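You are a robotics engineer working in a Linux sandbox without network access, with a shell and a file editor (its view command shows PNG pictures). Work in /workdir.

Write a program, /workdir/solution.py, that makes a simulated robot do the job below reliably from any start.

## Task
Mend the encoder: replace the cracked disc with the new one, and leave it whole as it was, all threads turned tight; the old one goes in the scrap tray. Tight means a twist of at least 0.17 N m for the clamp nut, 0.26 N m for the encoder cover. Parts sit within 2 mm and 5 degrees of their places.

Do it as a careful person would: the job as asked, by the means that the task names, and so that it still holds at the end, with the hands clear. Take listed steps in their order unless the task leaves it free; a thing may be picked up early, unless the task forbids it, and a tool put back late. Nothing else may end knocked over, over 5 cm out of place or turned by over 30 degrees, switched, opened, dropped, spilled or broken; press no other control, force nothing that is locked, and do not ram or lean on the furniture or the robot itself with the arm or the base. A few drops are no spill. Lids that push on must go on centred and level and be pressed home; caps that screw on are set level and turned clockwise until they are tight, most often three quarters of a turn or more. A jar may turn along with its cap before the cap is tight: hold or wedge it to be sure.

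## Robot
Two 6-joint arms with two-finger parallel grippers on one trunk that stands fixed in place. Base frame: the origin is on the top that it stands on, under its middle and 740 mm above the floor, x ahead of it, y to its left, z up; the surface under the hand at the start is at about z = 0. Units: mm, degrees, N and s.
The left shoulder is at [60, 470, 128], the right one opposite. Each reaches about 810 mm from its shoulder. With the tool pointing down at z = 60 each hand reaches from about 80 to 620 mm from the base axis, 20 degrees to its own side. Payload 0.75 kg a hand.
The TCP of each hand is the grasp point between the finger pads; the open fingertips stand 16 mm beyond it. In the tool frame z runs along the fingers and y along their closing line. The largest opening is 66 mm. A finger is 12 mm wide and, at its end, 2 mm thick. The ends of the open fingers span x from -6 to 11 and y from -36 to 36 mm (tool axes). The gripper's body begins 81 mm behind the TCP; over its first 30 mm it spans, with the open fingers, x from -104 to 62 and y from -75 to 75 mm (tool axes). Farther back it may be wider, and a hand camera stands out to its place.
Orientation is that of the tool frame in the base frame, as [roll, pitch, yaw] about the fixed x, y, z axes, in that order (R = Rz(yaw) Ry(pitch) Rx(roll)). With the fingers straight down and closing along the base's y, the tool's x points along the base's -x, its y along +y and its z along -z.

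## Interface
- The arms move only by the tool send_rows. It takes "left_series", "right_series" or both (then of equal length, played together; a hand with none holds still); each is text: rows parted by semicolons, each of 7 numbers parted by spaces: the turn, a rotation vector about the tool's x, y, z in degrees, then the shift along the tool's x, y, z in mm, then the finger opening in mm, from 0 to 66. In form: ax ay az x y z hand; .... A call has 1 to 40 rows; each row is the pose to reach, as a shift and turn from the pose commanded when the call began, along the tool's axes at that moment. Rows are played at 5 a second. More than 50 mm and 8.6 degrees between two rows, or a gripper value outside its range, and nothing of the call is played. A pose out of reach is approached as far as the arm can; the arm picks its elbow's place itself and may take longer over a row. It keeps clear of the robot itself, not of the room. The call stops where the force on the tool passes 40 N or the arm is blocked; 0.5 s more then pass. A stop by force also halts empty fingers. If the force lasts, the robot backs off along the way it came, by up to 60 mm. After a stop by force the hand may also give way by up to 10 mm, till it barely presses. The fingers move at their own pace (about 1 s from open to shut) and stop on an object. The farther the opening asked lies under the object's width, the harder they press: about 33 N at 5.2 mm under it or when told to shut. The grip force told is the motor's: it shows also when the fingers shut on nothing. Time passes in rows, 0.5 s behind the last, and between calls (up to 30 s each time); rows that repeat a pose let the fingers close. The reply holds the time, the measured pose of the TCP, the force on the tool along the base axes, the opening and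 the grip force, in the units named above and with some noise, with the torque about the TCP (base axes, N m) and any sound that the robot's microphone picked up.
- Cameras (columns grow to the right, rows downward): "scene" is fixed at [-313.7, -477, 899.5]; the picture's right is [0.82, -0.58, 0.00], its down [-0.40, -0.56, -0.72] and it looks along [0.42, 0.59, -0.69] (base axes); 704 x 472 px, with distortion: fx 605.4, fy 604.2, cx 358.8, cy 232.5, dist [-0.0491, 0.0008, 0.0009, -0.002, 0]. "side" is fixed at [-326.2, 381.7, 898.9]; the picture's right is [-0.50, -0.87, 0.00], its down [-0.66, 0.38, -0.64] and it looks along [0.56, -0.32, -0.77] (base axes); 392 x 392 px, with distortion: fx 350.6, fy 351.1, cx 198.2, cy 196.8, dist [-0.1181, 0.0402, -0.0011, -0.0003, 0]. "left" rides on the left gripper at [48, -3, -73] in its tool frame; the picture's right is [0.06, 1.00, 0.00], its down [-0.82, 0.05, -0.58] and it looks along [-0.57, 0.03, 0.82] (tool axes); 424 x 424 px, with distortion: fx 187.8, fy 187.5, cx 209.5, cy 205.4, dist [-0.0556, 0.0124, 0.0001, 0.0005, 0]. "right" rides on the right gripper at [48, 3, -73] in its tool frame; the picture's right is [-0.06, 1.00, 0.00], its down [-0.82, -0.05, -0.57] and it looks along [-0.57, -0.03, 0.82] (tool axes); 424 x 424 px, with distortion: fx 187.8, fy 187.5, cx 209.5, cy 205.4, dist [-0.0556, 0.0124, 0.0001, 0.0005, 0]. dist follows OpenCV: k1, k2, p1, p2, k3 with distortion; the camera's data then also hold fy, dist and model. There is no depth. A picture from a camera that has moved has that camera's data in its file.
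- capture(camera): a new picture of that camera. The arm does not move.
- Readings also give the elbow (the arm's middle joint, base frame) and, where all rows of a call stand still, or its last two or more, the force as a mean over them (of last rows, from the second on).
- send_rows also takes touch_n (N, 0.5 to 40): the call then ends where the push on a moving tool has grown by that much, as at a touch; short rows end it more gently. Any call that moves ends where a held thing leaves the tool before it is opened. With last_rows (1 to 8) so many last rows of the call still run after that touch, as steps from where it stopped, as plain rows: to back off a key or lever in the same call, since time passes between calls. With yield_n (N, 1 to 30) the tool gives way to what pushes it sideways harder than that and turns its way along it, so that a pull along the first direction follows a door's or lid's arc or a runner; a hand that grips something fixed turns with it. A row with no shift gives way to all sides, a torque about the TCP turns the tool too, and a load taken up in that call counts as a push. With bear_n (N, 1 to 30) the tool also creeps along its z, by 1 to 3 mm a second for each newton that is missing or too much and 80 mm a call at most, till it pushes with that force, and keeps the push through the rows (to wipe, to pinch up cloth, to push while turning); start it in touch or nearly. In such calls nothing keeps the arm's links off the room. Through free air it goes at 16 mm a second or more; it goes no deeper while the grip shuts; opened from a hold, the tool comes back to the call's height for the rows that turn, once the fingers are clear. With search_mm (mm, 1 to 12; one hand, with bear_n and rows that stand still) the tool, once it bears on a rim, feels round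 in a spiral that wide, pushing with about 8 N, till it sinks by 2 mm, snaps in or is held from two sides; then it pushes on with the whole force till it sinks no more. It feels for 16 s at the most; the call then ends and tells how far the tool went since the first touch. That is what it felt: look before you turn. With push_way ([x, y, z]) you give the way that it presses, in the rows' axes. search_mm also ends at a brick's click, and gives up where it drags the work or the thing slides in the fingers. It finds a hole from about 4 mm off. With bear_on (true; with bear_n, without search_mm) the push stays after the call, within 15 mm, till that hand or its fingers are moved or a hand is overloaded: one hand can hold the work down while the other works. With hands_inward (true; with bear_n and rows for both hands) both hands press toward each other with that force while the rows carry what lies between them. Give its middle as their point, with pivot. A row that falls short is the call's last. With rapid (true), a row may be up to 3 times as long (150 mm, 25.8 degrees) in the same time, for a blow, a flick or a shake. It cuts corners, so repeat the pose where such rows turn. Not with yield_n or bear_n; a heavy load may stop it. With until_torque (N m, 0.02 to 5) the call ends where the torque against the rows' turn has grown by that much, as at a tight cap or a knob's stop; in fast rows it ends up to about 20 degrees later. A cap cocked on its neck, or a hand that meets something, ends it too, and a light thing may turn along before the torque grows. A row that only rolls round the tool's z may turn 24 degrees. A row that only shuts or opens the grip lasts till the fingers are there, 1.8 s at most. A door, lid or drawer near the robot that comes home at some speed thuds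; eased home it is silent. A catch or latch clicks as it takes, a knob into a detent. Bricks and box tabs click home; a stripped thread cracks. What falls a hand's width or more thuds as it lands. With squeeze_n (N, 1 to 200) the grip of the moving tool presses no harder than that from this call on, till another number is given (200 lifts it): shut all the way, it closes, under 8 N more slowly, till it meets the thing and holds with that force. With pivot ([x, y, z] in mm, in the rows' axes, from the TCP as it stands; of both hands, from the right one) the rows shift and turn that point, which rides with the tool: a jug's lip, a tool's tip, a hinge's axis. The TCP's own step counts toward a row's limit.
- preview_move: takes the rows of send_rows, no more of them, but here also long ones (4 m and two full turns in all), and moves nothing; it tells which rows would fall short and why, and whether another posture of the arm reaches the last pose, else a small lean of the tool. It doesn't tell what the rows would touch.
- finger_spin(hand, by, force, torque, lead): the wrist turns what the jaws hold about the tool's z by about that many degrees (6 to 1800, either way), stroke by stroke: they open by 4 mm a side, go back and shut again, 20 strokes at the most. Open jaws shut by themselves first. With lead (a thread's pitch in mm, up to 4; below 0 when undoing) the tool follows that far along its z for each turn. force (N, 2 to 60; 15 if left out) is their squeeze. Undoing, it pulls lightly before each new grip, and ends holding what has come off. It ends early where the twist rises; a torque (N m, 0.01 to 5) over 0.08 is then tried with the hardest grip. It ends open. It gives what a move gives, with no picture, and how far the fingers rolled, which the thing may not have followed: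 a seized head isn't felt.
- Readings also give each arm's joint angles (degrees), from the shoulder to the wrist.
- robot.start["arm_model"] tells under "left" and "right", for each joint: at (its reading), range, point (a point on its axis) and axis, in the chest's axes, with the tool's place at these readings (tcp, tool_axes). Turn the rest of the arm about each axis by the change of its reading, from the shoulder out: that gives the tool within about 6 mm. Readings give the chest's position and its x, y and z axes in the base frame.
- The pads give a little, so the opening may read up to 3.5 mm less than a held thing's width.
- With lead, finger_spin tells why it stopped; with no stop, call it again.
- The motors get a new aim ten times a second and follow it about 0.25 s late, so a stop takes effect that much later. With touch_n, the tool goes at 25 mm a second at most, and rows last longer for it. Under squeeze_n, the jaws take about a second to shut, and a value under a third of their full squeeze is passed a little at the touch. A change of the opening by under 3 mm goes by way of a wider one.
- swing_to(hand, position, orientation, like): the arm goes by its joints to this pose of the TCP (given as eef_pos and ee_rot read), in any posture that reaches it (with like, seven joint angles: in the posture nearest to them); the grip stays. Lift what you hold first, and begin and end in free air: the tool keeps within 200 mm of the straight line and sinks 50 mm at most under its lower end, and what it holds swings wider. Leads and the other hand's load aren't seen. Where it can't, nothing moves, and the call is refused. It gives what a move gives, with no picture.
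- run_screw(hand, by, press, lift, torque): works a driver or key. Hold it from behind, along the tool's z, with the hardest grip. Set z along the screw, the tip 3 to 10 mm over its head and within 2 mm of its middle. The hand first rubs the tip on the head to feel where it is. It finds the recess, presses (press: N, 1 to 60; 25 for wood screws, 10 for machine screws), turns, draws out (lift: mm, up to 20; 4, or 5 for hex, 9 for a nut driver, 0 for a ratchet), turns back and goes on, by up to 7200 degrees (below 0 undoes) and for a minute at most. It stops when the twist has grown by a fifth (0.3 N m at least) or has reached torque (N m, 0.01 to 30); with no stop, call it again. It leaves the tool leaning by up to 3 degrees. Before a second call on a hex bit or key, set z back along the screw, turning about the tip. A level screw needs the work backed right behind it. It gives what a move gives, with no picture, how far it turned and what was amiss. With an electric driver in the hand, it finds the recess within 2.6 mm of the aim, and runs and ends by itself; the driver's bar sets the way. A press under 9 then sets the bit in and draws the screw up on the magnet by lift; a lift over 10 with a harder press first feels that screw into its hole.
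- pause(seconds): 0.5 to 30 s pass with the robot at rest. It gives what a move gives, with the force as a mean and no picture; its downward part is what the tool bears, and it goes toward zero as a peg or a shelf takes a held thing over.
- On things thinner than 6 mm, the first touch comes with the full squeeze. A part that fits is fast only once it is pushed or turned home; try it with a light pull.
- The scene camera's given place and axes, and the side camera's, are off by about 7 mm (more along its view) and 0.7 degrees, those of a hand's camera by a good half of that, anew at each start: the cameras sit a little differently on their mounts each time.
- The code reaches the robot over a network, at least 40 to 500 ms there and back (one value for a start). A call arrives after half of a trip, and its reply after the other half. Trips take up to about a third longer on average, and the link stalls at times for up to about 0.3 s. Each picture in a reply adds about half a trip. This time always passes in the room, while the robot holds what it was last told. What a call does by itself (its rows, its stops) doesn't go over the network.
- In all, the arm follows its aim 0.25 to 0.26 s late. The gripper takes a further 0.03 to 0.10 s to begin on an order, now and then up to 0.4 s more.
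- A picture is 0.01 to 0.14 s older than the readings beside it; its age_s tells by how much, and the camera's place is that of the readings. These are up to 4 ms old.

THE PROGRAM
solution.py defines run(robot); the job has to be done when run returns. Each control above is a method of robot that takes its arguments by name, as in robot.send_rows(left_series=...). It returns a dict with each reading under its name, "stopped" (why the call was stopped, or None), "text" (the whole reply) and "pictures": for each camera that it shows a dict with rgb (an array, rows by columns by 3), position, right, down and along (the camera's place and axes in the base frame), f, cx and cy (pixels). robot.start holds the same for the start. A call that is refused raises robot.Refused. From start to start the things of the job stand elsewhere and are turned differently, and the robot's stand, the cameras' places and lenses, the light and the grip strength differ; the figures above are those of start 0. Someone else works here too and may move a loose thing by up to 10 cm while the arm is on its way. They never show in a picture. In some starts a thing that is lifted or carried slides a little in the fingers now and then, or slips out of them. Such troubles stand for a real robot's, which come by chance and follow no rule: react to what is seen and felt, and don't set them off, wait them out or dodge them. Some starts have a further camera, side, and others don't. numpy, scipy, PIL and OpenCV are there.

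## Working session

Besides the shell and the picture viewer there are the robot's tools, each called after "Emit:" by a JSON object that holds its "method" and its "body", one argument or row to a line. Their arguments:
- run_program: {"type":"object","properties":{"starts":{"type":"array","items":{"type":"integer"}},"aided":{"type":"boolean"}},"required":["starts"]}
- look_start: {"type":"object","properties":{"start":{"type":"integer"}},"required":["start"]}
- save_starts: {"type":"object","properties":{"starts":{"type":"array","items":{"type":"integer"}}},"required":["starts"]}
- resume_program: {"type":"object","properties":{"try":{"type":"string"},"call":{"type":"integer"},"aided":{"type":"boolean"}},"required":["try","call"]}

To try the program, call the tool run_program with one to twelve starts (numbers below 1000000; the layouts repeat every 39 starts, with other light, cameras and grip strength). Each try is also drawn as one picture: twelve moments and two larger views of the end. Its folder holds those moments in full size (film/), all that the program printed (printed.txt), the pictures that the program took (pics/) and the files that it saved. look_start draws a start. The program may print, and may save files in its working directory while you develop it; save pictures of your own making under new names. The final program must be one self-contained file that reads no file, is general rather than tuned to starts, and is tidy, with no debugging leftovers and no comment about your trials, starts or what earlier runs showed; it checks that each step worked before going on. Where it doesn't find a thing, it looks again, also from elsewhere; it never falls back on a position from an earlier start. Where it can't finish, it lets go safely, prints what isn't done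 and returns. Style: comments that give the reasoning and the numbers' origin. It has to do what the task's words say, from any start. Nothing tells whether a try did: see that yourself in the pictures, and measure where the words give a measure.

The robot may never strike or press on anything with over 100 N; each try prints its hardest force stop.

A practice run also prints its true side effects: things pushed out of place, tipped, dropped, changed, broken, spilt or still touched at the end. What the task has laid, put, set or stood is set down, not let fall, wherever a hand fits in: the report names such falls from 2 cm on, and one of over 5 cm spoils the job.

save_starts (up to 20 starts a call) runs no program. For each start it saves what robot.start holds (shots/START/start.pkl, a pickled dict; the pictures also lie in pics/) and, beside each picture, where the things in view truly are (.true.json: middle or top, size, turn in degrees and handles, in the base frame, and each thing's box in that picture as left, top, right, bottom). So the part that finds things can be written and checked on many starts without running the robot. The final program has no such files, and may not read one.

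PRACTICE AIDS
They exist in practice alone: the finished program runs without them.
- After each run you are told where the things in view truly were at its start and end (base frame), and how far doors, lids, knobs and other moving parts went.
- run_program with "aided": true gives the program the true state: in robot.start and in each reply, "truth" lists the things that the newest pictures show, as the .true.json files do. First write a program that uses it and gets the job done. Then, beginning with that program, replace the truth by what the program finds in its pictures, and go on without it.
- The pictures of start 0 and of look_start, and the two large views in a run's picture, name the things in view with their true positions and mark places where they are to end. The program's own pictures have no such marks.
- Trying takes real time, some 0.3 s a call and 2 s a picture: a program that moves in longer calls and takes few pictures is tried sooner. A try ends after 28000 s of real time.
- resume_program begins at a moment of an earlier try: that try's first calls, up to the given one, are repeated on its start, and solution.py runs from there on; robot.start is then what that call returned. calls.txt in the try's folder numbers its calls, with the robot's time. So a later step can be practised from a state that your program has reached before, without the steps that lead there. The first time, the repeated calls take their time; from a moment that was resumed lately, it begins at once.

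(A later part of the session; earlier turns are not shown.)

Emit:
{"method": "run_program", "body": {
  "starts": [392,393,394,397,405,409,410,411,415,418,421,425],
  "aided": true
}}

```text
start 392: the program ran to its end; ended at 1459 s after 391 calls; force stops 0; side effects: none; picture: runs/057_start392/film.png
truly, at the start (base frame, mm): new disc middle [273.0, 198.0, 8.0], turned -74.0 degrees; encoder cover middle [175.0, 140.0, 82.0], turned -90.0 degrees; encoder scrap top [215.0, -90.0, 4.0], turned -90.0 degrees; leaflet middle [438.0, 61.0, 133.0], turned -86.0 degrees; scrap tray middle [215.0, -90.0, 12.0], turned -90.0 degrees; disc carrier middle [145.0, 340.0, 11.0], turned -90.0 degrees
truly, at the end (base frame, mm): new disc middle [273.0, 198.0, 8.0], turned -74.0 degrees; encoder cover middle [175.0, 160.0, 99.0], turned 162.0 degrees; cracked disc middle [175.0, 140.0, 76.0], turned -90.0 degrees; encoder scrap top [215.0, -90.0, 4.0], turned -90.0 degrees; leaflet middle [438.0, 61.0, 133.0], turned -86.0 degrees; scrap tray middle [215.0, -90.0, 12.0], turned -90.0 degrees; card tray left inner wall middle [145.0, -488.0, 2.0], turned to 0.0 degrees (shut 90.0, open 0.0); card tray left wall top middle [145.0, -520.0, 2.0], turned to 0.0 degrees (shut 90.0, open 0.0); blue impeller middle [50.0, -320.0, 23.0], turned -79.0 degrees; card tray left back ear middle [234.0, -558.0, 2.0], turned to 0.0 degrees (shut 90.0, open 0.0); card tray left outer wall middle [145.0, -552.0, 2.0], turned to 0.0 degrees (shut 90.0, open 0.0); card tray left front ear middle [56.0, -558.0, 2.0], turned to 0.0 degrees (shut 90.0, open 0.0); disc carrier middle [145.0, 340.0, 11.0], turned -90.0 degrees; card tray back wall middle [236.0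, -680.0, 2.0], turned to 0.0 degrees (shut 90.0, open 0.0); card tray middle [145.0, -680.0, 2.0], turned -90.0 degrees; leaflet middle [474.0, -680.0, 133.0], turned -90.0 degrees
truly, parts that move: card tray left inner wall turns from 90 (shut) to 0 (open) degrees: 0 at the start, 0 to 0 on the way, 0 at the end; card tray left wall top turns from 90 (shut) to 0 (open) degrees: 0 at the start, 0 to 0 on the way, 0 at the end; card tray left back ear turns from 90 (shut) to 0 (open) degrees: 0 at the start, 0 to 0 on the way, 0 at the end; card tray left outer wall turns from 90 (shut) to 0 (open) degrees: 0 at the start, 0 to 0 on the way, 0 at the end; card tray back wall turns from 90 (shut) to 0 (open) degrees: 0 at the start, 0 to 0 on the way, 0 at the end; card tray left front ear turns from 90 (shut) to 0 (open) degrees: 0 at the start, 0 to 0 on the way, 0 at the end
DROP 0 k=4 dir 65 -> ([325.0, 423.0, 28.0], 0) dist 322
recovered
DROP 1 k=3 dir 65 -> ([175.0, 160.0, 99.0], 32) dist 23
NOT RECOVERED
calls 391 pics 158 time 1458.7 cpu 814

start 393: the program ran to its end; ended at 539 s after 236 calls; force stops 0; side effects: none; picture: runs/057_start393/film.png
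truly, at the start (base frame, mm): new disc middle [271.0, 126.0, 8.0], turned 97.0 degrees; encoder cover middle [175.0, 140.0, 82.0], turned -90.0 degrees; encoder scrap top [215.0, -90.0, 4.0], turned -90.0 degrees; leaflet middle [445.0, 139.0, 133.0], turned -85.0 degrees; disc carrier middle [145.0, 340.0, 11.0], turned -90.0 degrees; card tray left back ear middle [234.0, -558.0, 2.0], turned to 0.0 degrees (shut 90.0, open 0.0); card tray left inner wall middle [145.0, -488.0, 2.0], turned to 0.0 degrees (shut 90.0, open 0.0); leaflet middle [474.0, -680.0, 133.0], turned -90.0 degrees; card tray left wall top middle [145.0, -520.0, 2.0], turned to 0.0 degrees (shut 90.0, open 0.0); card tray left outer wall middle [145.0, -552.0, 2.0], turned to 0.0 degrees (shut 90.0, open 0.0); card tray back wall middle [236.0, -680.0, 2.0], turned to 0.0 degrees (shut 90.0, open 0.0); card tray middle [145.0, -680.0, 2.0], turned -90.0 degrees; blue impeller middle [50.0, -320.0, 23.0], turned -79.0 degrees; red impeller middle [320.0, -770.0, 23.0], turned -90.0 degrees
truly, at the end (base frame, mm): new disc middle [271.0, 126.0, 8.0], turned 97.0 degrees; clamp nut middle [175.0, 140.0, 93.0], turned -90.0 degrees; encoder cover middle [83.0, 262.0, 28.0], turned -123.0 degrees; cracked disc middle [175.0, 140.0, 76.0], turned -90.0 degrees; encoder scrap top [215.0, -90.0, 4.0], turned -90.0 degrees; disc carrier middle [145.0, 340.0, 11.0], turned -90.0 degrees; card tray left back ear middle [234.0, -558.0, 2.0], turned to 0.0 degrees (shut 90.0, open 0.0); scrap tray middle [215.0, -90.0, 12.0], turned -90.0 degrees; card tray left inner wall middle [145.0, -488.0, 2.0], turned to 0.0 degrees (shut 90.0, open 0.0); leaflet middle [474.0, -680.0, 133.0], turned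 -90.0 degrees; card tray left wall top middle [145.0, -520.0, 2.0], turned to 0.0 degrees (shut 90.0, open 0.0); card tray left outer wall middle [145.0, -552.0, 2.0], turned to 0.0 degrees (shut 90.0, open 0.0); leaflet middle [447.0, 138.0, 133.0], turned -86.0 degrees; card tray back wall middle [236.0, -680.0, 2.0], turned to 0.0 degrees (shut 90.0, open 0.0); card tray middle [145.0, -680.0, 2.0], turned -90.0 degrees; blue impeller middle [50.0, -320.0, 23.0], turned -79.0 degrees
truly, parts that move: card tray left back ear turns from 90 (shut) to 0 (open) degrees: 0 at the start, 0 to 0 on the way, 0 at the end; card tray left inner wall turns from 90 (shut) to 0 (open) degrees: 0 at the start, 0 to 0 on the way, 0 at the end; card tray left wall top turns from 90 (shut) to 0 (open) degrees: 0 at the start, 0 to 0 on the way, 0 at the end; card tray left outer wall turns from 90 (shut) to 0 (open) degrees: 0 at the start, 0 to 0 on the way, 0 at the end; card tray back wall turns from 90 (shut) to 0 (open) degrees: 0 at the start, 0 to 0 on the way, 0 at the end
DROP 0 k=4 dir 54 -> ([326.0, 443.0, 28.0], 0) dist 340
recovered
DROP 1 k=5 dir 57 -> ([238.0, 247.0, 28.0], 0) dist 129
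recovered
DROP 2 k=2 dir 56 -> ([186.0, 230.0, 34.0], 118) dist 92
recovered
DROP 3 k=3 dir 160 -> ([83.0, 262.0, 28.0], 0) dist 147
calls 236 pics 60 time 538.4 cpu 91

start 394: the program ran to its end; ended at 538 s after 174 calls; force stops 8, the hardest at 58 N; side effects: none; picture: runs/057_start394/film.png
truly, at the start (base frame, mm): new disc middle [189.0, 416.0, 8.0], turned -88.0 degrees; encoder cover middle [175.0, 140.0, 82.0], turned -90.0 degrees; encoder scrap top [215.0, -90.0, 4.0], turned -90.0 degrees; card tray left back ear middle [234.0, -558.0, 2.0], turned to 0.0 degrees (shut 90.0, open 0.0); disc carrier middle [145.0, 340.0, 11.0], turned -90.0 degrees; card tray left inner wall middle [145.0, -488.0, 2.0], turned to 0.0 degrees (shut 90.0, open 0.0); leaflet middle [474.0, -680.0, 133.0], turned -90.0 degrees; card tray left wall top middle [145.0, -520.0, 2.0], turned to 0.0 degrees (shut 90.0, open 0.0); card tray left outer wall middle [145.0, -552.0, 2.0], turned to 0.0 degrees (shut 90.0, open 0.0); card tray back wall middle [236.0, -680.0, 2.0], turned to 0.0 degrees (shut 90.0, open 0.0); card tray middle [145.0, -680.0, 2.0], turned -90.0 degrees; leaflet middle [431.0, 12.0, 133.0], turned -102.0 degrees; blue impeller middle [50.0, -320.0, 23.0], turned -79.0 degrees; red impeller middle [320.0, -770.0, 23.0], turned -90.0 degrees
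truly, at the end (base frame, mm): new disc middle [189.0, 416.0, 8.0], turned -88.0 degrees; clamp nut middle [175.0, 140.0, 93.0], turned -90.0 degrees; encoder cover middle [501.0, 403.0, 34.0], turned -4.0 degrees; cracked disc middle [175.0, 140.0, 76.0], turned -90.0 degrees; encoder scrap top [215.0, -90.0, 4.0], turned -90.0 degrees; card tray left back ear middle [234.0, -558.0, 2.0], turned to 0.0 degrees (shut 90.0, open 0.0); card tray left inner wall middle [145.0, -488.0, 2.0], turned to 0.0 degrees (shut 90.0, open 0.0); leaflet middle [474.0, -680.0, 133.0], turned -90.0 degrees; card tray left wall top middle [145.0, -520.0, 2.0], turned to 0.0 degrees (shut 90.0, open 0.0); card tray left outer wall middle [145.0, -552.0, 2.0], turned to 0.0 degrees (shut 90.0, open 0.0); disc carrier middle [145.0, 340.0, 11.0], turned -90.0 degrees; card tray back wall middle [236.0, -680.0, 2.0], turned to 0.0 degrees (shut 90.0, open 0.0); leaflet middle [431.0, 12.0, 133.0], turned -102.0 degrees; card tray middle [145.0, -680.0, 2.0], turned -90.0 degrees; blue impeller middle [50.0, -320.0, 23.0], turned -79.0 degrees; red impeller middle [320.0, -770.0, 23.0], turned -90.0 degrees
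truly, parts that move: card tray left back ear turns from 90 (shut) to 0 (open) degrees: 0 at the start, 0 to 0 on the way, 0 at the end; card tray left inner wall turns from 90 (shut) to 0 (open) degrees: 0 at the start, 0 to 0 on the way, 0 at the end; card tray left wall top turns from 90 (shut) to 0 (open) degrees: 0 at the start, 0 to 0 on the way, 0 at the end; card tray left outer wall turns from 90 (shut) to 0 (open) degrees: 0 at the start, 0 to 0 on the way, 0 at the end; card tray back wall turns from 90 (shut) to 0 (open) degrees: 0 at the start, 0 to 0 on the way, 0 at the end
DROP 0 k=3 dir 51 -> ([501.0, 403.0, 34.0], 118) dist 412
NOT RECOVERED
calls 174 pics 60 time 538.3 cpu 232

start 397: the program ran to its end; ended at 763 s after 379 calls; force stops 0; side effects: none; picture: runs/057_start397/film.png
truly, at the start (base frame, mm): new disc middle [232.0, 418.0, 8.0], turned -12.0 degrees; encoder cover middle [175.0, 190.0, 82.0], turned -90.0 degrees; encoder scrap top [215.0, -40.0, 4.0], turned -90.0 degrees; card tray left back ear middle [234.0, -508.0, 2.0], turned to 0.0 degrees (shut 90.0, open 0.0); leaflet middle [430.0, 284.0, 133.0], turned -84.0 degrees; leaflet middle [474.0, -630.0, 133.0], turned -90.0 degrees; card tray left wall top middle [145.0, -470.0, 2.0], turned to 0.0 degrees (shut 90.0, open 0.0); card tray left inner wall middle [145.0, -438.0, 2.0], turned to 0.0 degrees (shut 90.0, open 0.0); card tray left outer wall middle [145.0, -502.0, 2.0], turned to 0.0 degrees (shut 90.0, open 0.0); card tray back wall middle [236.0, -630.0, 2.0], turned to 0.0 degrees (shut 90.0, open 0.0); disc carrier middle [145.0, 390.0, 11.0], turned -90.0 degrees; card tray middle [145.0, -630.0, 2.0], turned -90.0 degrees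; red impeller middle [320.0, -720.0, 23.0], turned -90.0 degrees; card tray right back ear middle [234.0, -752.0, 2.0], turned to 0.0 degrees (shut 90.0, open 0.0); card tray front wall middle [54.0, -630.0, 2.0], turned to 0.0 degrees (shut 90.0, open 0.0); blue impeller middle [50.0, -270.0, 23.0], turned -79.0 degrees
truly, at the end (base frame, mm): new disc middle [191.0, 462.0, 8.0], turned -30.0 degrees; clamp nut middle [175.0, 190.0, 93.0], turned -90.0 degrees; encoder cover middle [279.0, 291.0, 34.0], turned -95.0 degrees; cracked disc middle [175.0, 190.0, 76.0], turned -90.0 degrees; encoder scrap top [215.0, -40.0, 4.0], turned -90.0 degrees; disc carrier middle [145.0, 390.0, 11.0], turned -90.0 degrees; leaflet middle [439.0, 286.0, 133.0], turned -86.0 degrees; card tray left back ear middle [234.0, -508.0, 2.0], turned to 0.0 degrees (shut 90.0, open 0.0); leaflet middle [474.0, -630.0, 133.0], turned -90.0 degrees; scrap tray middle [215.0, -40.0, 12.0], turned -90.0 degrees; card tray left wall top middle [145.0, -470.0, 2.0], turned to 0.0 degrees (shut 90.0, open 0.0); card tray left inner wall middle [145.0, -438.0, 2.0], turned to 0.0 degrees (shut 90.0, open 0.0); card tray left outer wall middle [145.0, -502.0, 2.0], turned to 0.0 degrees (shut 90.0, open 0.0); card tray back wall middle [236.0, -630.0, 2.0], turned to 0.0 degrees (shut 90.0, open 0.0); card tray middle [145.0, -630.0, 2.0], turned -90.0 degrees; red impeller middle [320.0, -720.0, 23.0], turned -90.0 degrees
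truly, parts that move: card tray left back ear turns from 90 (shut) to 0 (open) degrees: 0 at the start, 0 to 0 on the way, 0 at the end; card tray left wall top turns from 90 (shut) to 0 (open) degrees: 0 at the start, 0 to 0 on the way, 0 at the end; card tray left inner wall turns from 90 (shut) to 0 (open) degrees: 0 at the start, 0 to 0 on the way, 0 at the end; card tray left outer wall turns from 90 (shut) to 0 (open) degrees: 0 at the start, 0 to 0 on the way, 0 at the end; card tray back wall turns from 90 (shut) to 0 (open) degrees: 0 at the start, 0 to 0 on the way, 0 at the end; card tray right back ear turns from 90 (shut) to 0 (open) degrees: 0 at the start, 0 to 0 on the way, 0 at the end; card tray front wall turns from 90 (shut) to 0 (open) degrees: 0 at the start, 0 to 0 on the way, 0 at the end
DROP 0 k=4 dir 57 -> ([260.0, 490.0, 28.0], 180) dist 300
recovered
DROP 1 k=3 dir 57 -> ([225.0, 358.0, 34.0], 118) dist 162
recovered
DROP 2 k=5 dir 57 -> ([319.0, 241.0, 34.0], 118) dist 134
NOT RECOVERED
calls 379 pics 71 time 762.6 cpu 171

start 405: the program ran to its end; ended at 297 s after 145 calls; force stops 0; side effects: encoder cover is still touched; picture: runs/057_start405/film.png
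truly, at the start (base frame, mm): new disc middle [226.0, 253.0, 8.0], turned 87.0 degrees; encoder cover middle [175.0, 140.0, 82.0], turned -90.0 degrees; encoder scrap top [215.0, -90.0, 4.0], turned -90.0 degrees; leaflet middle [407.0, 229.0, 133.0], turned -90.0 degrees; card tray left back ear middle [234.0, -558.0, 2.0], turned to 0.0 degrees (shut 90.0, open 0.0); card tray left inner wall middle [145.0, -488.0, 2.0], turned to 0.0 degrees (shut 90.0, open 0.0); card tray left wall top middle [145.0, -520.0, 2.0], turned to 0.0 degrees (shut 90.0, open 0.0); leaflet middle [474.0, -680.0, 133.0], turned -90.0 degrees; disc carrier middle [145.0, 340.0, 11.0], turned -90.0 degrees; card tray left outer wall middle [145.0, -552.0, 2.0], turned to 0.0 degrees (shut 90.0, open 0.0); card tray back wall middle [236.0, -680.0, 2.0], turned to 0.0 degrees (shut 90.0, open 0.0); card tray middle [145.0, -680.0, 2.0], turned -90.0 degrees; blue impeller middle [50.0, -320.0, 23.0], turned -79.0 degrees; red impeller middle [320.0, -770.0, 23.0], turned -90.0 degrees
truly, at the end (base frame, mm): new disc middle [226.0, 253.0, 8.0], turned 87.0 degrees; encoder cover middle [193.0, 159.0, 98.0], turned -129.0 degrees; cracked disc middle [175.0, 140.0, 76.0], turned -90.0 degrees; encoder scrap top [215.0, -90.0, 4.0], turned -90.0 degrees; disc carrier middle [145.0, 340.0, 11.0], turned -90.0 degrees; leaflet middle [407.0, 229.0, 133.0], turned -90.0 degrees; scrap tray middle [215.0, -90.0, 12.0], turned -90.0 degrees; card tray left back ear middle [234.0, -558.0, 2.0], turned to 0.0 degrees (shut 90.0, open 0.0); card tray left inner wall middle [145.0, -488.0, 2.0], turned to 0.0 degrees (shut 90.0, open 0.0); leaflet middle [474.0, -680.0, 133.0], turned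 -90.0 degrees; card tray left wall top middle [145.0, -520.0, 2.0], turned to 0.0 degrees (shut 90.0, open 0.0); card tray left outer wall middle [145.0, -552.0, 2.0], turned to 0.0 degrees (shut 90.0, open 0.0); card tray back wall middle [236.0, -680.0, 2.0], turned to 0.0 degrees (shut 90.0, open 0.0); card tray middle [145.0, -680.0, 2.0], turned -90.0 degrees; blue impeller middle [50.0, -320.0, 23.0], turned -79.0 degrees; red impeller middle [320.0, -770.0, 23.0], turned -90.0 degrees
truly, parts that move: card tray left back ear turns from 90 (shut) to 0 (open) degrees: 0 at the start, 0 to 0 on the way, 0 at the end; card tray left inner wall turns from 90 (shut) to 0 (open) degrees: 0 at the start, 0 to 0 on the way, 0 at the end; card tray left wall top turns from 90 (shut) to 0 (open) degrees: 0 at the start, 0 to 0 on the way, 0 at the end; card tray left outer wall turns from 90 (shut) to 0 (open) degrees: 0 at the start, 0 to 0 on the way, 0 at the end; card tray back wall turns from 90 (shut) to 0 (open) degrees: 0 at the start, 0 to 0 on the way, 0 at the end
DROP 0 k=2 dir 73 -> ([185.0, 164.0, 98.0], 33) dist 33
NOT RECOVERED
calls 145 pics 34 time 296.5 cpu 67

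start 409: the program ran to its end; ended at 1239 s after 312 calls; force stops 0; side effects: none; picture: runs/057_start409/film.png
truly, at the start (base frame, mm): new disc middle [137.0, 314.0, 12.0], turned 123.0 degrees; encoder cover middle [175.0, 190.0, 82.0], turned -90.0 degrees; encoder scrap top [215.0, -40.0, 4.0], turned -90.0 degrees; card tray left back ear middle [234.0, -508.0, 2.0], turned to 0.0 degrees (shut 90.0, open 0.0); leaflet middle [474.0, -630.0, 133.0], turned -90.0 degrees; card tray left wall top middle [145.0, -470.0, 2.0], turned to 0.0 degrees (shut 90.0, open 0.0); card tray left outer wall middle [145.0, -502.0, 2.0], turned to 0.0 degrees (shut 90.0, open 0.0); card tray left inner wall middle [145.0, -438.0, 2.0], turned to 0.0 degrees (shut 90.0, open 0.0); card tray back wall middle [236.0, -630.0, 2.0], turned to 0.0 degrees (shut 90.0, open 0.0); disc carrier middle [78.0, 338.0, 11.0], turned -102.0 degrees; leaflet middle [434.0, 109.0, 133.0], turned -87.0 degrees; card tray middle [145.0, -630.0, 2.0], turned -90.0 degrees; red impeller middle [320.0, -720.0, 23.0], turned -90.0 degrees; card tray right back ear middle [234.0, -752.0, 2.0], turned to 0.0 degrees (shut 90.0, open 0.0); card tray front wall middle [54.0, -630.0, 2.0], turned to 0.0 degrees (shut 90.0, open 0.0); blue impeller middle [50.0, -270.0, 23.0], turned -79.0 degrees
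truly, at the end (base frame, mm): new disc middle [137.0, 314.0, 12.0], turned 123.0 degrees; clamp nut middle [175.0, 190.0, 93.0], turned -90.0 degrees; encoder cover middle [321.0, 634.0, 28.0], turned -149.0 degrees; cracked disc middle [175.0, 190.0, 76.0], turned -90.0 degrees; encoder scrap top [215.0, -40.0, 4.0], turned -90.0 degrees; scrap tray middle [215.0, -40.0, 12.0], turned -90.0 degrees; leaflet middle [434.0, 109.0, 133.0], turned -87.0 degrees; card tray left back ear middle [234.0, -508.0, 2.0], turned to 0.0 degrees (shut 90.0, open 0.0); leaflet middle [474.0, -630.0, 133.0], turned -90.0 degrees; card tray left wall top middle [145.0, -470.0, 2.0], turned to 0.0 degrees (shut 90.0, open 0.0); card tray left outer wall middle [145.0, -502.0, 2.0], turned to 0.0 degrees (shut 90.0, open 0.0); card tray left inner wall middle [145.0, -438.0, 2.0], turned to 0.0 degrees (shut 90.0, open 0.0); card tray back wall middle [236.0, -630.0, 2.0], turned to 0.0 degrees (shut 90.0, open 0.0); card tray middle [145.0, -630.0, 2.0], turned -90.0 degrees; red impeller middle [320.0, -720.0, 23.0], turned -90.0 degrees; disc carrier middle [78.0, 338.0, 11.0], turned -102.0 degrees
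truly, parts that move: card tray left back ear turns from 90 (shut) to 0 (open) degrees: 0 at the start, 0 to 0 on the way, 0 at the end; card tray left wall top turns from 90 (shut) to 0 (open) degrees: 0 at the start, 0 to 0 on the way, 0 at the end; card tray left outer wall turns from 90 (shut) to 0 (open) degrees: 0 at the start, 0 to 0 on the way, 0 at the end; card tray left inner wall turns from 90 (shut) to 0 (open) degrees: 0 at the start, 0 to 0 on the way, 0 at the end; card tray back wall turns from 90 (shut) to 0 (open) degrees: 0 at the start, 0 to 0 on the way, 0 at the end; card tray right back ear turns from 90 (shut) to 0 (open) degrees: 0 at the start, 0 to 0 on the way, 0 at the end; card tray front wall turns from 90 (shut) to 0 (open) degrees: 0 at the start, 0 to 0 on the way, 0 at the end
DROP 0 k=5 dir 61 -> ([321.0, 634.0, 28.0], 180) dist 475
NOT RECOVERED
calls 312 pics 130 time 1239.3 cpu 727

start 410: the program ran to its end; ended at 891 s after 308 calls; force stops 0; side effects: encoder cover is still touched; picture: runs/057_start410/film.png
truly, at the start (base frame, mm): new disc middle [149.0, 53.0, 12.0], turned 88.0 degrees; encoder cover middle [175.0, 140.0, 82.0], turned -90.0 degrees; encoder scrap top [215.0, -90.0, 4.0], turned -90.0 degrees; scrap tray middle [215.0, -90.0, 12.0], turned -90.0 degrees; leaflet middle [451.0, 191.0, 133.0], turned -81.0 degrees; disc carrier middle [145.0, 340.0, 11.0], turned -90.0 degrees; blue impeller middle [50.0, -320.0, 23.0], turned -79.0 degrees
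truly, at the end (base frame, mm): new disc middle [149.0, 53.0, 12.0], turned 88.0 degrees; encoder cover middle [164.0, 125.0, 99.0], turned -143.0 degrees; encoder scrap top [215.0, -90.0, 4.0], turned -90.0 degrees; disc carrier middle [145.0, 340.0, 11.0], turned -90.0 degrees; scrap tray middle [215.0, -90.0, 12.0], turned -90.0 degrees; leaflet middle [451.0, 191.0, 133.0], turned -81.0 degrees; card tray left inner wall middle [145.0, -488.0, 2.0], turned to 0.0 degrees (shut 90.0, open 0.0); card tray left wall top middle [145.0, -520.0, 2.0], turned to 0.0 degrees (shut 90.0, open 0.0); blue impeller middle [50.0, -320.0, 23.0], turned -79.0 degrees; card tray left back ear middle [234.0, -558.0, 2.0], turned to 0.0 degrees (shut 90.0, open 0.0); card tray left outer wall middle [145.0, -552.0, 2.0], turned to 0.0 degrees (shut 90.0, open 0.0); card tray left front ear middle [56.0, -558.0, 2.0], turned to 0.0 degrees (shut 90.0, open 0.0); card tray back wall middle [236.0, -680.0, 2.0], turned to 0.0 degrees (shut 90.0, open 0.0); card tray middle [145.0, -680.0, 2.0], turned -90.0 degrees; leaflet middle [474.0, -680.0, 133.0], turned -90.0 degrees
truly, parts that move: card tray left inner wall turns from 90 (shut) to 0 (open) degrees: 0 at the start, 0 to 0 on the way, 0 at the end; card tray left outer wall turns from 90 (shut) to 0 (open) degrees: 0 at the start, 0 to 0 on the way, 0 at the end; card tray back wall turns from 90 (shut) to 0 (open) degrees: 0 at the start, 0 to 0 on the way, 0 at the end; card tray left back ear turns from 90 (shut) to 0 (open) degrees: 0 at the start, 0 to 0 on the way, 0 at the end; card tray left wall top turns from 90 (shut) to 0 (open) degrees: 0 at the start, 0 to 0 on the way, 0 at the end; card tray left front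 ear turns from 90 (shut) to 0 (open) degrees: 0 at the start, 0 to 0 on the way, 0 at the end
DROP 0 k=3 dir 51 -> ([282.0, 205.0, 34.0], 118) dist 144
recovered
DROP 1 k=2 dir 58 -> ([164.0, 132.0, 101.0], 25) dist 5
NOT RECOVERED
calls 308 pics 88 time 890.5 cpu 326

start 411: the program ran to its end; ended at 614 s after 208 calls; force stops 0; side effects: none; picture: runs/057_start411/film.png
truly, at the start (base frame, mm): new disc middle [239.0, 373.0, 8.0], turned 170.0 degrees; encoder cover middle [175.0, 140.0, 82.0], turned -90.0 degrees; encoder scrap top [215.0, -90.0, 4.0], turned -90.0 degrees; card tray left back ear middle [234.0, -558.0, 2.0], turned to 0.0 degrees (shut 90.0, open 0.0); card tray left inner wall middle [145.0, -488.0, 2.0], turned to 0.0 degrees (shut 90.0, open 0.0); leaflet middle [474.0, -680.0, 133.0], turned -90.0 degrees; disc carrier middle [145.0, 340.0, 11.0], turned -90.0 degrees; card tray left wall top middle [145.0, -520.0, 2.0], turned to 0.0 degrees (shut 90.0, open 0.0); card tray left outer wall middle [145.0, -552.0, 2.0], turned to 0.0 degrees (shut 90.0, open 0.0); leaflet middle [447.0, 158.0, 133.0], turned -81.0 degrees; card tray back wall middle [236.0, -680.0, 2.0], turned to 0.0 degrees (shut 90.0, open 0.0); card tray middle [145.0, -680.0, 2.0], turned -90.0 degrees; card tray left front ear middle [56.0, -558.0, 2.0], turned to 0.0 degrees (shut 90.0, open 0.0); blue impeller middle [50.0, -320.0, 23.0], turned -79.0 degrees; red impeller middle [320.0, -770.0, 23.0], turned -90.0 degrees
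truly, at the end (base frame, mm): new disc middle [239.0, 374.0, 8.0], turned 169.0 degrees; encoder cover middle [188.0, 164.0, 98.0], turned -138.0 degrees; cracked disc middle [175.0, 140.0, 76.0], turned -90.0 degrees; encoder scrap top [215.0, -90.0, 4.0], turned -90.0 degrees; scrap tray middle [215.0, -90.0, 12.0], turned -90.0 degrees; leaflet middle [447.0, 158.0, 133.0], turned -81.0 degrees; blue impeller middle [50.0, -320.0, 23.0], turned -79.0 degrees; card tray left back ear middle [234.0, -558.0, 2.0], turned to 0.0 degrees (shut 90.0, open 0.0); card tray left inner wall middle [145.0, -488.0, 2.0], turned to 0.0 degrees (shut 90.0, open 0.0); leaflet middle [474.0, -680.0, 133.0], turned -90.0 degrees; card tray left wall top middle [145.0, -520.0, 2.0], turned to 0.0 degrees (shut 90.0, open 0.0); card tray left outer wall middle [145.0, -552.0, 2.0], turned to 0.0 degrees (shut 90.0, open 0.0); card tray back wall middle [236.0, -680.0, 2.0], turned to 0.0 degrees (shut 90.0, open 0.0); card tray middle [145.0, -680.0, 2.0], turned -90.0 degrees; card tray left front ear middle [56.0, -558.0, 2.0], turned to 0.0 degrees (shut 90.0, open 0.0); disc carrier middle [145.0, 340.0, 11.0], turned -90.0 degrees
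truly, parts that move: card tray left back ear turns from 90 (shut) to 0 (open) degrees: 0 at the start, 0 to 0 on the way, 0 at the end; card tray left inner wall turns from 90 (shut) to 0 (open) degrees: 0 at the start, 0 to 0 on the way, 0 at the end; card tray left wall top turns from 90 (shut) to 0 (open) degrees: 0 at the start, 0 to 0 on the way, 0 at the end; card tray left outer wall turns from 90 (shut) to 0 (open) degrees: 0 at the start, 0 to 0 on the way, 0 at the end; card tray back wall turns from 90 (shut) to 0 (open) degrees: 0 at the start, 0 to 0 on the way, 0 at the end; card tray left front ear turns from 90 (shut) to 0 (open) degrees: 0 at the start, 0 to 0 on the way, 0 at the end
DROP 0 k=4 dir 57 -> ([268.0, 279.0, 34.0], 118) dist 158
recovered
DROP 1 k=2 dir 62 -> ([188.0, 164.0, 98.0], 33) dist 23
NOT RECOVERED
calls 208 pics 65 time 613.9 cpu 256

start 415: the program ran to its end; ended at 532 s after 260 calls; force stops 0; side effects: encoder cover was dropped, not set down; picture: runs/057_start415/film.png
truly, at the start (base frame, mm): new disc middle [211.0, 259.0, 8.0], turned 69.0 degrees; encoder cover middle [175.0, 140.0, 82.0], turned -90.0 degrees; encoder scrap top [215.0, -90.0, 4.0], turned -90.0 degrees; card tray left back ear middle [234.0, -558.0, 2.0], turned to 0.0 degrees (shut 90.0, open 0.0); leaflet middle [474.0, -680.0, 133.0], turned -90.0 degrees; card tray left inner wall middle [145.0, -488.0, 2.0], turned to 0.0 degrees (shut 90.0, open 0.0); card tray left wall top middle [145.0, -520.0, 2.0], turned to 0.0 degrees (shut 90.0, open 0.0); card tray left outer wall middle [145.0, -552.0, 2.0], turned to 0.0 degrees (shut 90.0, open 0.0); disc carrier middle [137.0, 292.0, 11.0], turned -60.0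 degrees; card tray back wall middle [236.0, -680.0, 2.0], turned to 0.0 degrees (shut 90.0, open 0.0); card tray middle [145.0, -680.0, 2.0], turned -90.0 degrees; leaflet middle [435.0, 17.0, 133.0], turned -79.0 degrees; blue impeller middle [50.0, -320.0, 23.0], turned -79.0 degrees; red impeller middle [320.0, -770.0, 23.0], turned -90.0 degrees
truly, at the end (base frame, mm): new disc middle [209.0, 261.0, 8.0], turned 69.0 degrees; clamp nut middle [175.0, 140.0, 93.0], turned -90.0 degrees; encoder cover middle [20.0, 249.0, 34.0], turned 155.0 degrees; cracked disc middle [175.0, 140.0, 76.0], turned -90.0 degrees; encoder scrap top [215.0, -90.0, 4.0], turned -90.0 degrees; disc carrier middle [138.0, 292.0, 11.0], turned -60.0 degrees; card tray left back ear middle [234.0, -558.0, 2.0], turned to 0.0 degrees (shut 90.0, open 0.0); scrap tray middle [215.0, -90.0, 12.0], turned -90.0 degrees; leaflet middle [474.0, -680.0, 133.0], turned -90.0 degrees; card tray left inner wall middle [145.0, -488.0, 2.0], turned to 0.0 degrees (shut 90.0, open 0.0); card tray left wall top middle [145.0, -520.0, 2.0], turned to 0.0 degrees (shut 90.0, open 0.0); card tray left outer wall middle [145.0, -552.0, 2.0], turned to 0.0 degrees (shut 90.0, open 0.0); card tray back wall middle [236.0, -680.0, 2.0], turned to 0.0 degrees (shut 90.0, open 0.0); leaflet middle [435.0, 17.0, 133.0], turned -79.0 degrees; card tray middle [145.0, -680.0, 2.0], turned -90.0 degrees; blue impeller middle [50.0, -320.0, 23.0], turned -79.0 degrees
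truly, parts that move: card tray left back ear turns from 90 (shut) to 0 (open) degrees: 0 at the start, 0 to 0 on the way, 0 at the end; card tray left inner wall turns from 90 (shut) to 0 (open) degrees: 0 at the start, 0 to 0 on the way, 0 at the end; card tray left wall top turns from 90 (shut) to 0 (open) degrees: 0 at the start, 0 to 0 on the way, 0 at the end; card tray left outer wall turns from 90 (shut) to 0 (open) degrees: 0 at the start, 0 to 0 on the way, 0 at the end; card tray back wall turns from 90 (shut) to 0 (open) degrees: 0 at the start, 0 to 0 on the way, 0 at the end
DROP 0 k=4 dir 53 -> ([293.0, 383.0, 28.0], 0) dist 278
recovered
DROP 1 k=5 dir 53 -> ([419.0, 356.0, 34.0], 118) dist 333
recovered
DROP 2 k=2 dir 53 -> ([175.0, 140.0, 87.0], 0) dist 7
recovered
DROP 3 k=3 dir 159 -> ([20.0, 249.0, 34.0], 118) dist 184
calls 260 pics 66 time 531.4 cpu 100

start 418: the program ran to its end; ended at 1711 s after 428 calls; force stops 0; side effects: none; picture: runs/057_start418/film.png
truly, at the start (base frame, mm): new disc middle [145.0, 46.0, 8.0], turned -30.0 degrees; encoder cover middle [175.0, 140.0, 82.0], turned -90.0 degrees; encoder scrap top [215.0, -90.0, 4.0], turned -90.0 degrees; leaflet middle [429.0, 151.0, 133.0], turned -78.0 degrees; scrap tray middle [215.0, -90.0, 12.0], turned -90.0 degrees; disc carrier middle [145.0, 340.0, 11.0], turned -90.0 degrees; blue impeller middle [50.0, -320.0, 23.0], turned -79.0 degrees
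truly, at the end (base frame, mm): new disc middle [145.0, 46.0, 8.0], turned -30.0 degrees; encoder cover middle [163.0, 139.0, 101.0], turned -122.0 degrees; encoder scrap top [215.0, -90.0, 4.0], turned -90.0 degrees; leaflet middle [429.0, 151.0, 133.0], turned -78.0 degrees; scrap tray middle [215.0, -90.0, 12.0], turned -90.0 degrees; card tray left inner wall middle [145.0, -488.0, 2.0], turned to 0.0 degrees (shut 90.0, open 0.0); card tray left wall top middle [145.0, -520.0, 2.0], turned to 0.0 degrees (shut 90.0, open 0.0); card tray left back ear middle [234.0, -558.0, 2.0], turned to 0.0 degrees (shut 90.0, open 0.0); blue impeller middle [50.0, -320.0, 23.0], turned -79.0 degrees; card tray left outer wall middle [145.0, -552.0, 2.0], turned to 0.0 degrees (shut 90.0, open 0.0); card tray left front ear middle [56.0, -558.0, 2.0], turned to 0.0 degrees (shut 90.0, open 0.0); disc carrier middle [145.0, 340.0, 11.0], turned -90.0 degrees; card tray back wall middle [236.0, -680.0, 2.0], turned to 0.0 degrees (shut 90.0, open 0.0); card tray middle [145.0, -680.0, 2.0], turned -90.0 degrees; leaflet middle [474.0, -680.0, 133.0], turned -90.0 degrees
truly, parts that move: card tray left inner wall turns from 90 (shut) to 0 (open) degrees: 0 at the start, 0 to 0 on the way, 0 at the end; card tray left wall top turns from 90 (shut) to 0 (open) degrees: 0 at the start, 0 to 0 on the way, 0 at the end; card tray left back ear turns from 90 (shut) to 0 (open) degrees: 0 at the start, 0 to 0 on the way, 0 at the end; card tray left outer wall turns from 90 (shut) to 0 (open) degrees: 0 at the start, 0 to 0 on the way, 0 at the end; card tray back wall turns from 90 (shut) to 0 (open) degrees: 0 at the start, 0 to 0 on the way, 0 at the end; card tray left front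 ear turns from 90 (shut) to 0 (open) degrees: 0 at the start, 0 to 0 on the way, 0 at the end
DROP 0 k=2 dir 65 -> ([163.0, 139.0, 101.0], 23) dist 7
NOT RECOVERED
calls 428 pics 176 time 1710.4 cpu 953

start 421: the program ran to its end; ended at 1447 s after 368 calls; force stops 0; side effects: none; picture: runs/057_start421/film.png
truly, at the start (base frame, mm): new disc middle [217.0, 50.0, 12.0], turned 61.0 degrees; encoder cover middle [175.0, 140.0, 82.0], turned -90.0 degrees; encoder scrap top [215.0, -90.0, 4.0], turned -90.0 degrees; leaflet middle [416.0, 20.0, 133.0], turned -96.0 degrees; scrap tray middle [215.0, -90.0, 12.0], turned -90.0 degrees; disc carrier middle [145.0, 340.0, 11.0], turned -90.0 degrees; blue impeller middle [50.0, -320.0, 23.0], turned -79.0 degrees
truly, at the end (base frame, mm): new disc middle [217.0, 50.0, 12.0], turned 61.0 degrees; clamp nut middle [175.0, 140.0, 93.0], turned -90.0 degrees; encoder cover middle [328.0, 577.0, 33.0], turned 55.0 degrees; cracked disc middle [175.0, 140.0, 76.0], turned -90.0 degrees; encoder scrap top [215.0, -90.0, 4.0], turned -90.0 degrees; leaflet middle [416.0, 20.0, 133.0], turned -96.0 degrees; card tray left inner wall middle [145.0, -488.0, 2.0], turned to 0.0 degrees (shut 90.0, open 0.0); scrap tray middle [215.0, -90.0, 12.0], turned -90.0 degrees; card tray left wall top middle [145.0, -520.0, 2.0], turned to 0.0 degrees (shut 90.0, open 0.0); blue impeller middle [50.0, -320.0, 23.0], turned -79.0 degrees; card tray left back ear middle [234.0, -558.0, 2.0], turned to 0.0 degrees (shut 90.0, open 0.0); card tray left outer wall middle [145.0, -552.0, 2.0], turned to 0.0 degrees (shut 90.0, open 0.0); card tray left front ear middle [56.0, -558.0, 2.0], turned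 to 0.0 degrees (shut 90.0, open 0.0); disc carrier middle [145.0, 340.0, 11.0], turned -90.0 degrees; card tray back wall middle [236.0, -680.0, 2.0], turned to 0.0 degrees (shut 90.0, open 0.0); card tray middle [145.0, -680.0, 2.0], turned -90.0 degrees
truly, parts that move: card tray left inner wall turns from 90 (shut) to 0 (open) degrees: 0 at the start, 0 to 0 on the way, 0 at the end; card tray left back ear turns from 90 (shut) to 0 (open) degrees: 0 at the start, 0 to 0 on the way, 0 at the end; card tray left outer wall turns from 90 (shut) to 0 (open) degrees: 0 at the start, 0 to 0 on the way, 0 at the end; card tray back wall turns from 90 (shut) to 0 (open) degrees: 0 at the start, 0 to 0 on the way, 0 at the end; card tray left wall top turns from 90 (shut) to 0 (open) degrees: 0 at the start, 0 to 0 on the way, 0 at the end; card tray left front ear turns from 90 (shut) to 0 (open) degrees: 0 at the start, 0 to 0 on the way, 0 at the end
DROP 0 k=5 dir 52 -> ([328.0, 577.0, 33.0], 121) dist 470
NOT RECOVERED
calls 368 pics 144 time 1446.3 cpu 798

start 425: the program ran to its end; ended at 1301 s after 378 calls; force stops 0; side effects: none; picture: runs/057_start425/film.png
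truly, at the start (base frame, mm): new disc middle [260.0, 88.0, 13.0], turned 140.0 degrees; encoder cover middle [175.0, 140.0, 82.0], turned -90.0 degrees; encoder scrap top [215.0, -90.0, 4.0], turned -90.0 degrees; leaflet middle [443.0, 226.0, 133.0], turned -88.0 degrees; scrap tray middle [215.0, -90.0, 12.0], turned -90.0 degrees; disc carrier middle [145.0, 340.0, 11.0], turned -90.0 degrees; blue impeller middle [50.0, -320.0, 23.0], turned -79.0 degrees
truly, at the end (base frame, mm): new disc middle [260.0, 88.0, 13.0], turned 140.0 degrees; encoder cover middle [191.0, 150.0, 99.0], turned 10.0 degrees; cracked disc middle [175.0, 140.0, 76.0], turned -90.0 degrees; encoder scrap top [215.0, -90.0, 4.0], turned -90.0 degrees; disc carrier middle [145.0, 340.0, 11.0], turned -90.0 degrees; scrap tray middle [215.0, -90.0, 12.0], turned -90.0 degrees; leaflet middle [443.0, 226.0, 133.0], turned -88.0 degrees; card tray left inner wall middle [145.0, -488.0, 2.0], turned to 0.0 degrees (shut 90.0, open 0.0); card tray left wall top middle [145.0, -520.0, 2.0], turned to 0.0 degrees (shut 90.0, open 0.0); blue impeller middle [50.0, -320.0, 23.0], turned -79.0 degrees; card tray left back ear middle [234.0, -558.0, 2.0], turned to 0.0 degrees (shut 90.0, open 0.0); card tray left outer wall middle [145.0, -552.0, 2.0], turned to 0.0 degrees (shut 90.0, open 0.0); card tray left front ear middle [56.0, -558.0, 2.0], turned to 0.0 degrees (shut 90.0, open 0.0); card tray back wall middle [236.0, -680.0, 2.0], turned to 0.0 degrees (shut 90.0, open 0.0); card tray middle [145.0, -680.0, 2.0], turned -90.0 degrees; leaflet middle [474.0, -680.0, 133.0], turned -90.0 degrees
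truly, parts that move: card tray left inner wall turns from 90 (shut) to 0 (open) degrees: 0 at the start, 0 to 0 on the way, 0 at the end; card tray left back ear turns from 90 (shut) to 0 (open) degrees: 0 at the start, 0 to 0 on the way, 0 at the end; card tray left outer wall turns from 90 (shut) to 0 (open) degrees: 0 at the start, 0 to 0 on the way, 0 at the end; card tray back wall turns from 90 (shut) to 0 (open) degrees: 0 at the start, 0 to 0 on the way, 0 at the end; card tray left wall top turns from 90 (shut) to 0 (open) degrees: 0 at the start, 0 to 0 on the way, 0 at the end; card tray left front ear turns from 90 (shut) to 0 (open) degrees: 0 at the start, 0 to 0 on the way, 0 at the end
DROP 0 k=4 dir 55 -> ([232.0, 294.0, 28.0], 180) dist 163
recovered
DROP 1 k=2 dir 55 -> ([193.0, 146.0, 99.0], 32) dist 22
NOT RECOVERED
calls 378 pics 120 time 1301.0 cpu 563
```

```bash
cd /workdir; cp dev/solution_056.py solution.py; md5sum solution.py; for r in runs/057_*; do echo "== $r"; grep ">>>" $r/log.txt | cut -c5-90 | uniq -c | tr '\n' ';' | sed 's/  */ /g' | cut -c1-700; echo; done
```

```text
2f270dece76b8a00abcc974bf14118b5  solution.py
== runs/057_start392
 1 DROP 0 k=4 dir 65 -> ([325.0, 423.0, 28.0], 0) dist 322; 1 recovered; 1 DROP 1 k=3 dir 65 -> ([175.0, 160.0, 99.0], 32) dist 23; 8 Mishap: the cover is not to be seen.; 1 NOT RECOVERED;

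== runs/057_start393
 1 DROP 0 k=4 dir 54 -> ([326.0, 443.0, 28.0], 0) dist 340; 1 recovered; 1 DROP 1 k=5 dir 57 -> ([238.0, 247.0, 28.0], 0) dist 129; 1 recovered; 1 DROP 2 k=2 dir 56 -> ([186.0, 230.0, 34.0], 118) dist 92; 1 Mishap: the cover had to be drawn into the open.; 1 Mishap: the cover is no longer where it was.; 1 recovered; 1 DROP 3 k=3 dir 160 -> ([83.0, 262.0, 28.0], 0) dist 147;

== runs/057_start394
 1 DROP 0 k=3 dir 51 -> ([501.0, 403.0, 34.0], 118) dist 412; 1 Mishap: the arm was held up: stopped in row 21 (left hand): the force on the tool pass; 1 Mishap: the arm was held up: stopped in row 23 (left hand): the force on the tool pass; 3 Mishap: the arm was held up: stopped in row 22 (left hand): the force on the tool pass; 2 Mishap: the arm was held up: stopped in row 21 (left hand): the force on the tool pass; 1 Mishap: the arm was held up: stopped in row 22 (left hand): the force on the tool pass; 1 NOT RECOVERED;

== runs/057_start397
 1 DROP 0 k=4 dir 57 -> ([260.0, 490.0, 28.0], 180) dist 300; 1 Mishap: the cover had to be drawn into the open.; 1 Mishap: the cover is no longer where it was.; 1 recovered; 1 DROP 1 k=3 dir 57 -> ([225.0, 358.0, 34.0], 118) dist 162; 1 recovered; 1 DROP 2 k=5 dir 57 -> ([319.0, 241.0, 34.0], 118) dist 134; 8 Mishap: the cover had to be drawn into the open.; 1 NOT RECOVERED;

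== runs/057_start405
 1 DROP 0 k=2 dir 73 -> ([185.0, 164.0, 98.0], 33) dist 33; 1 Mishap: the cover is no longer where it was.; 1 Mishap: the encoder doesn't show clearly.; 6 Mishap: the fingers met something on their way to the cover.; 1 NOT RECOVERED;

== runs/057_start409
 1 DROP 0 k=5 dir 61 -> ([321.0, 634.0, 28.0], 180) dist 475; 8 Mishap: the cover is not to be seen.; 1 NOT RECOVERED;

== runs/057_start410
 1 DROP 0 k=3 dir 51 -> ([282.0, 205.0, 34.0], 118) dist 144; 1 recovered; 1 DROP 1 k=2 dir 58 -> ([164.0, 132.0, 101.0], 25) dist 5; 2 Mishap: the cover is not to be seen.; 1 Mishap: the encoder doesn't show clearly.; 5 Mishap: the fingers met something on their way to the cover.; 1 NOT RECOVERED;

== runs/057_start411
 1 DROP 0 k=4 dir 57 -> ([268.0, 279.0, 34.0], 118) dist 158; 1 Mishap: the cover is no longer where it was.; 1 recovered; 1 DROP 1 k=2 dir 62 -> ([188.0, 164.0, 98.0], 33) dist 23; 1 Mishap: the cover is no longer where it was.; 1 Mishap: the cover is not to be seen.; 1 Mishap: the cover is no longer where it was.; 5 Mishap: the arm can't reach there.; 1 NOT RECOVERED;

== runs/057_start415
 1 DROP 0 k=4 dir 53 -> ([293.0, 383.0, 28.0], 0) dist 278; 1 recovered; 1 DROP 1 k=5 dir 53 -> ([419.0, 356.0, 34.0], 118) dist 333; 1 recovered; 1 DROP 2 k=2 dir 53 -> ([175.0, 140.0, 87.0], 0) dist 7; 1 Mishap: the cover slipped out of the fingers.; 1 recovered; 1 DROP 3 k=3 dir 159 -> ([20.0, 249.0, 34.0], 118) dist 184;

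== runs/057_start418
 1 DROP 0 k=2 dir 65 -> ([163.0, 139.0, 101.0], 23) dist 7; 8 Mishap: the cover is not to be seen.; 1 NOT RECOVERED;

== runs/057_start421
 1 DROP 0 k=5 dir 52 -> ([328.0, 577.0, 33.0], 121) dist 470; 8 Mishap: the cover is not to be seen.; 1 NOT RECOVERED;

== runs/057_start425
 1 DROP 0 k=4 dir 55 -> ([232.0, 294.0, 28.0], 180) dist 163; 1 Mishap: the cover had to be drawn into the open.; 1 Mishap: the cover is no longer where it was.; 1 recovered; 1 DROP 1 k=2 dir 55 -> ([193.0, 146.0, 99.0], 32) dist 22; 3 Mishap: the cover is not to be seen.; 1 Mishap: the encoder doesn't show clearly.; 4 Mishap: the fingers met something on their way to the cover.; 1 NOT RECOVERED;
```

```bash
cd /workdir; md5sum solution.py dev/solution_056.py; diff -r src dev/src_055; wc -l src/*.py; cat dev/mk.sh
```

```text
2f270dece76b8a00abcc974bf14118b5  solution.py
2f270dece76b8a00abcc974bf14118b5  dev/solution_056.py
diff -r src/6_scene.py dev/src_055/6_scene.py
325c325
<         reach, way = norm(GRID - self.arm.base, axis=2), GRID - self.encoder[:2, 3]
---
>         reach = norm(GRID - self.arm.base, axis=2)
328,331c328
<                  + 0.1 * np.minimum(reach, 230) - 0.04 * norm(way, axis=2))
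<         # A part that falls tumbles on the way it was going. That should be neither
<         # toward the table's edge, behind the robot, nor out of the arm's reach.
<         score += EDGE * (np.minimum(way[..., 0], 30) - np.maximum(reach - 340, 0))
---
>                  + 0.1 * np.minimum(reach, 230) - 0.03 * norm(GRID - self.encoder[:2, 3], axis=2))
   91 src/1_geometry.py
  194 src/2_shapes.py
  185 src/3_vision.py
  106 src/4_table.py
  317 src/5_arm.py
  335 src/6_scene.py
  448 src/7_job.py
 1676 total
#!/bin/bash
cd /workdir
if [ "$1" = final ]; then cat src/[1-7]_*.py > solution.py; else cat src/[1-7]_*.py dev/tail.py $1 > solution.py; fi
python -c "import ast;ast.parse(open('solution.py').read())" && python -m pyflakes solution.py 2>/dev/null; wc -l solution.py
```

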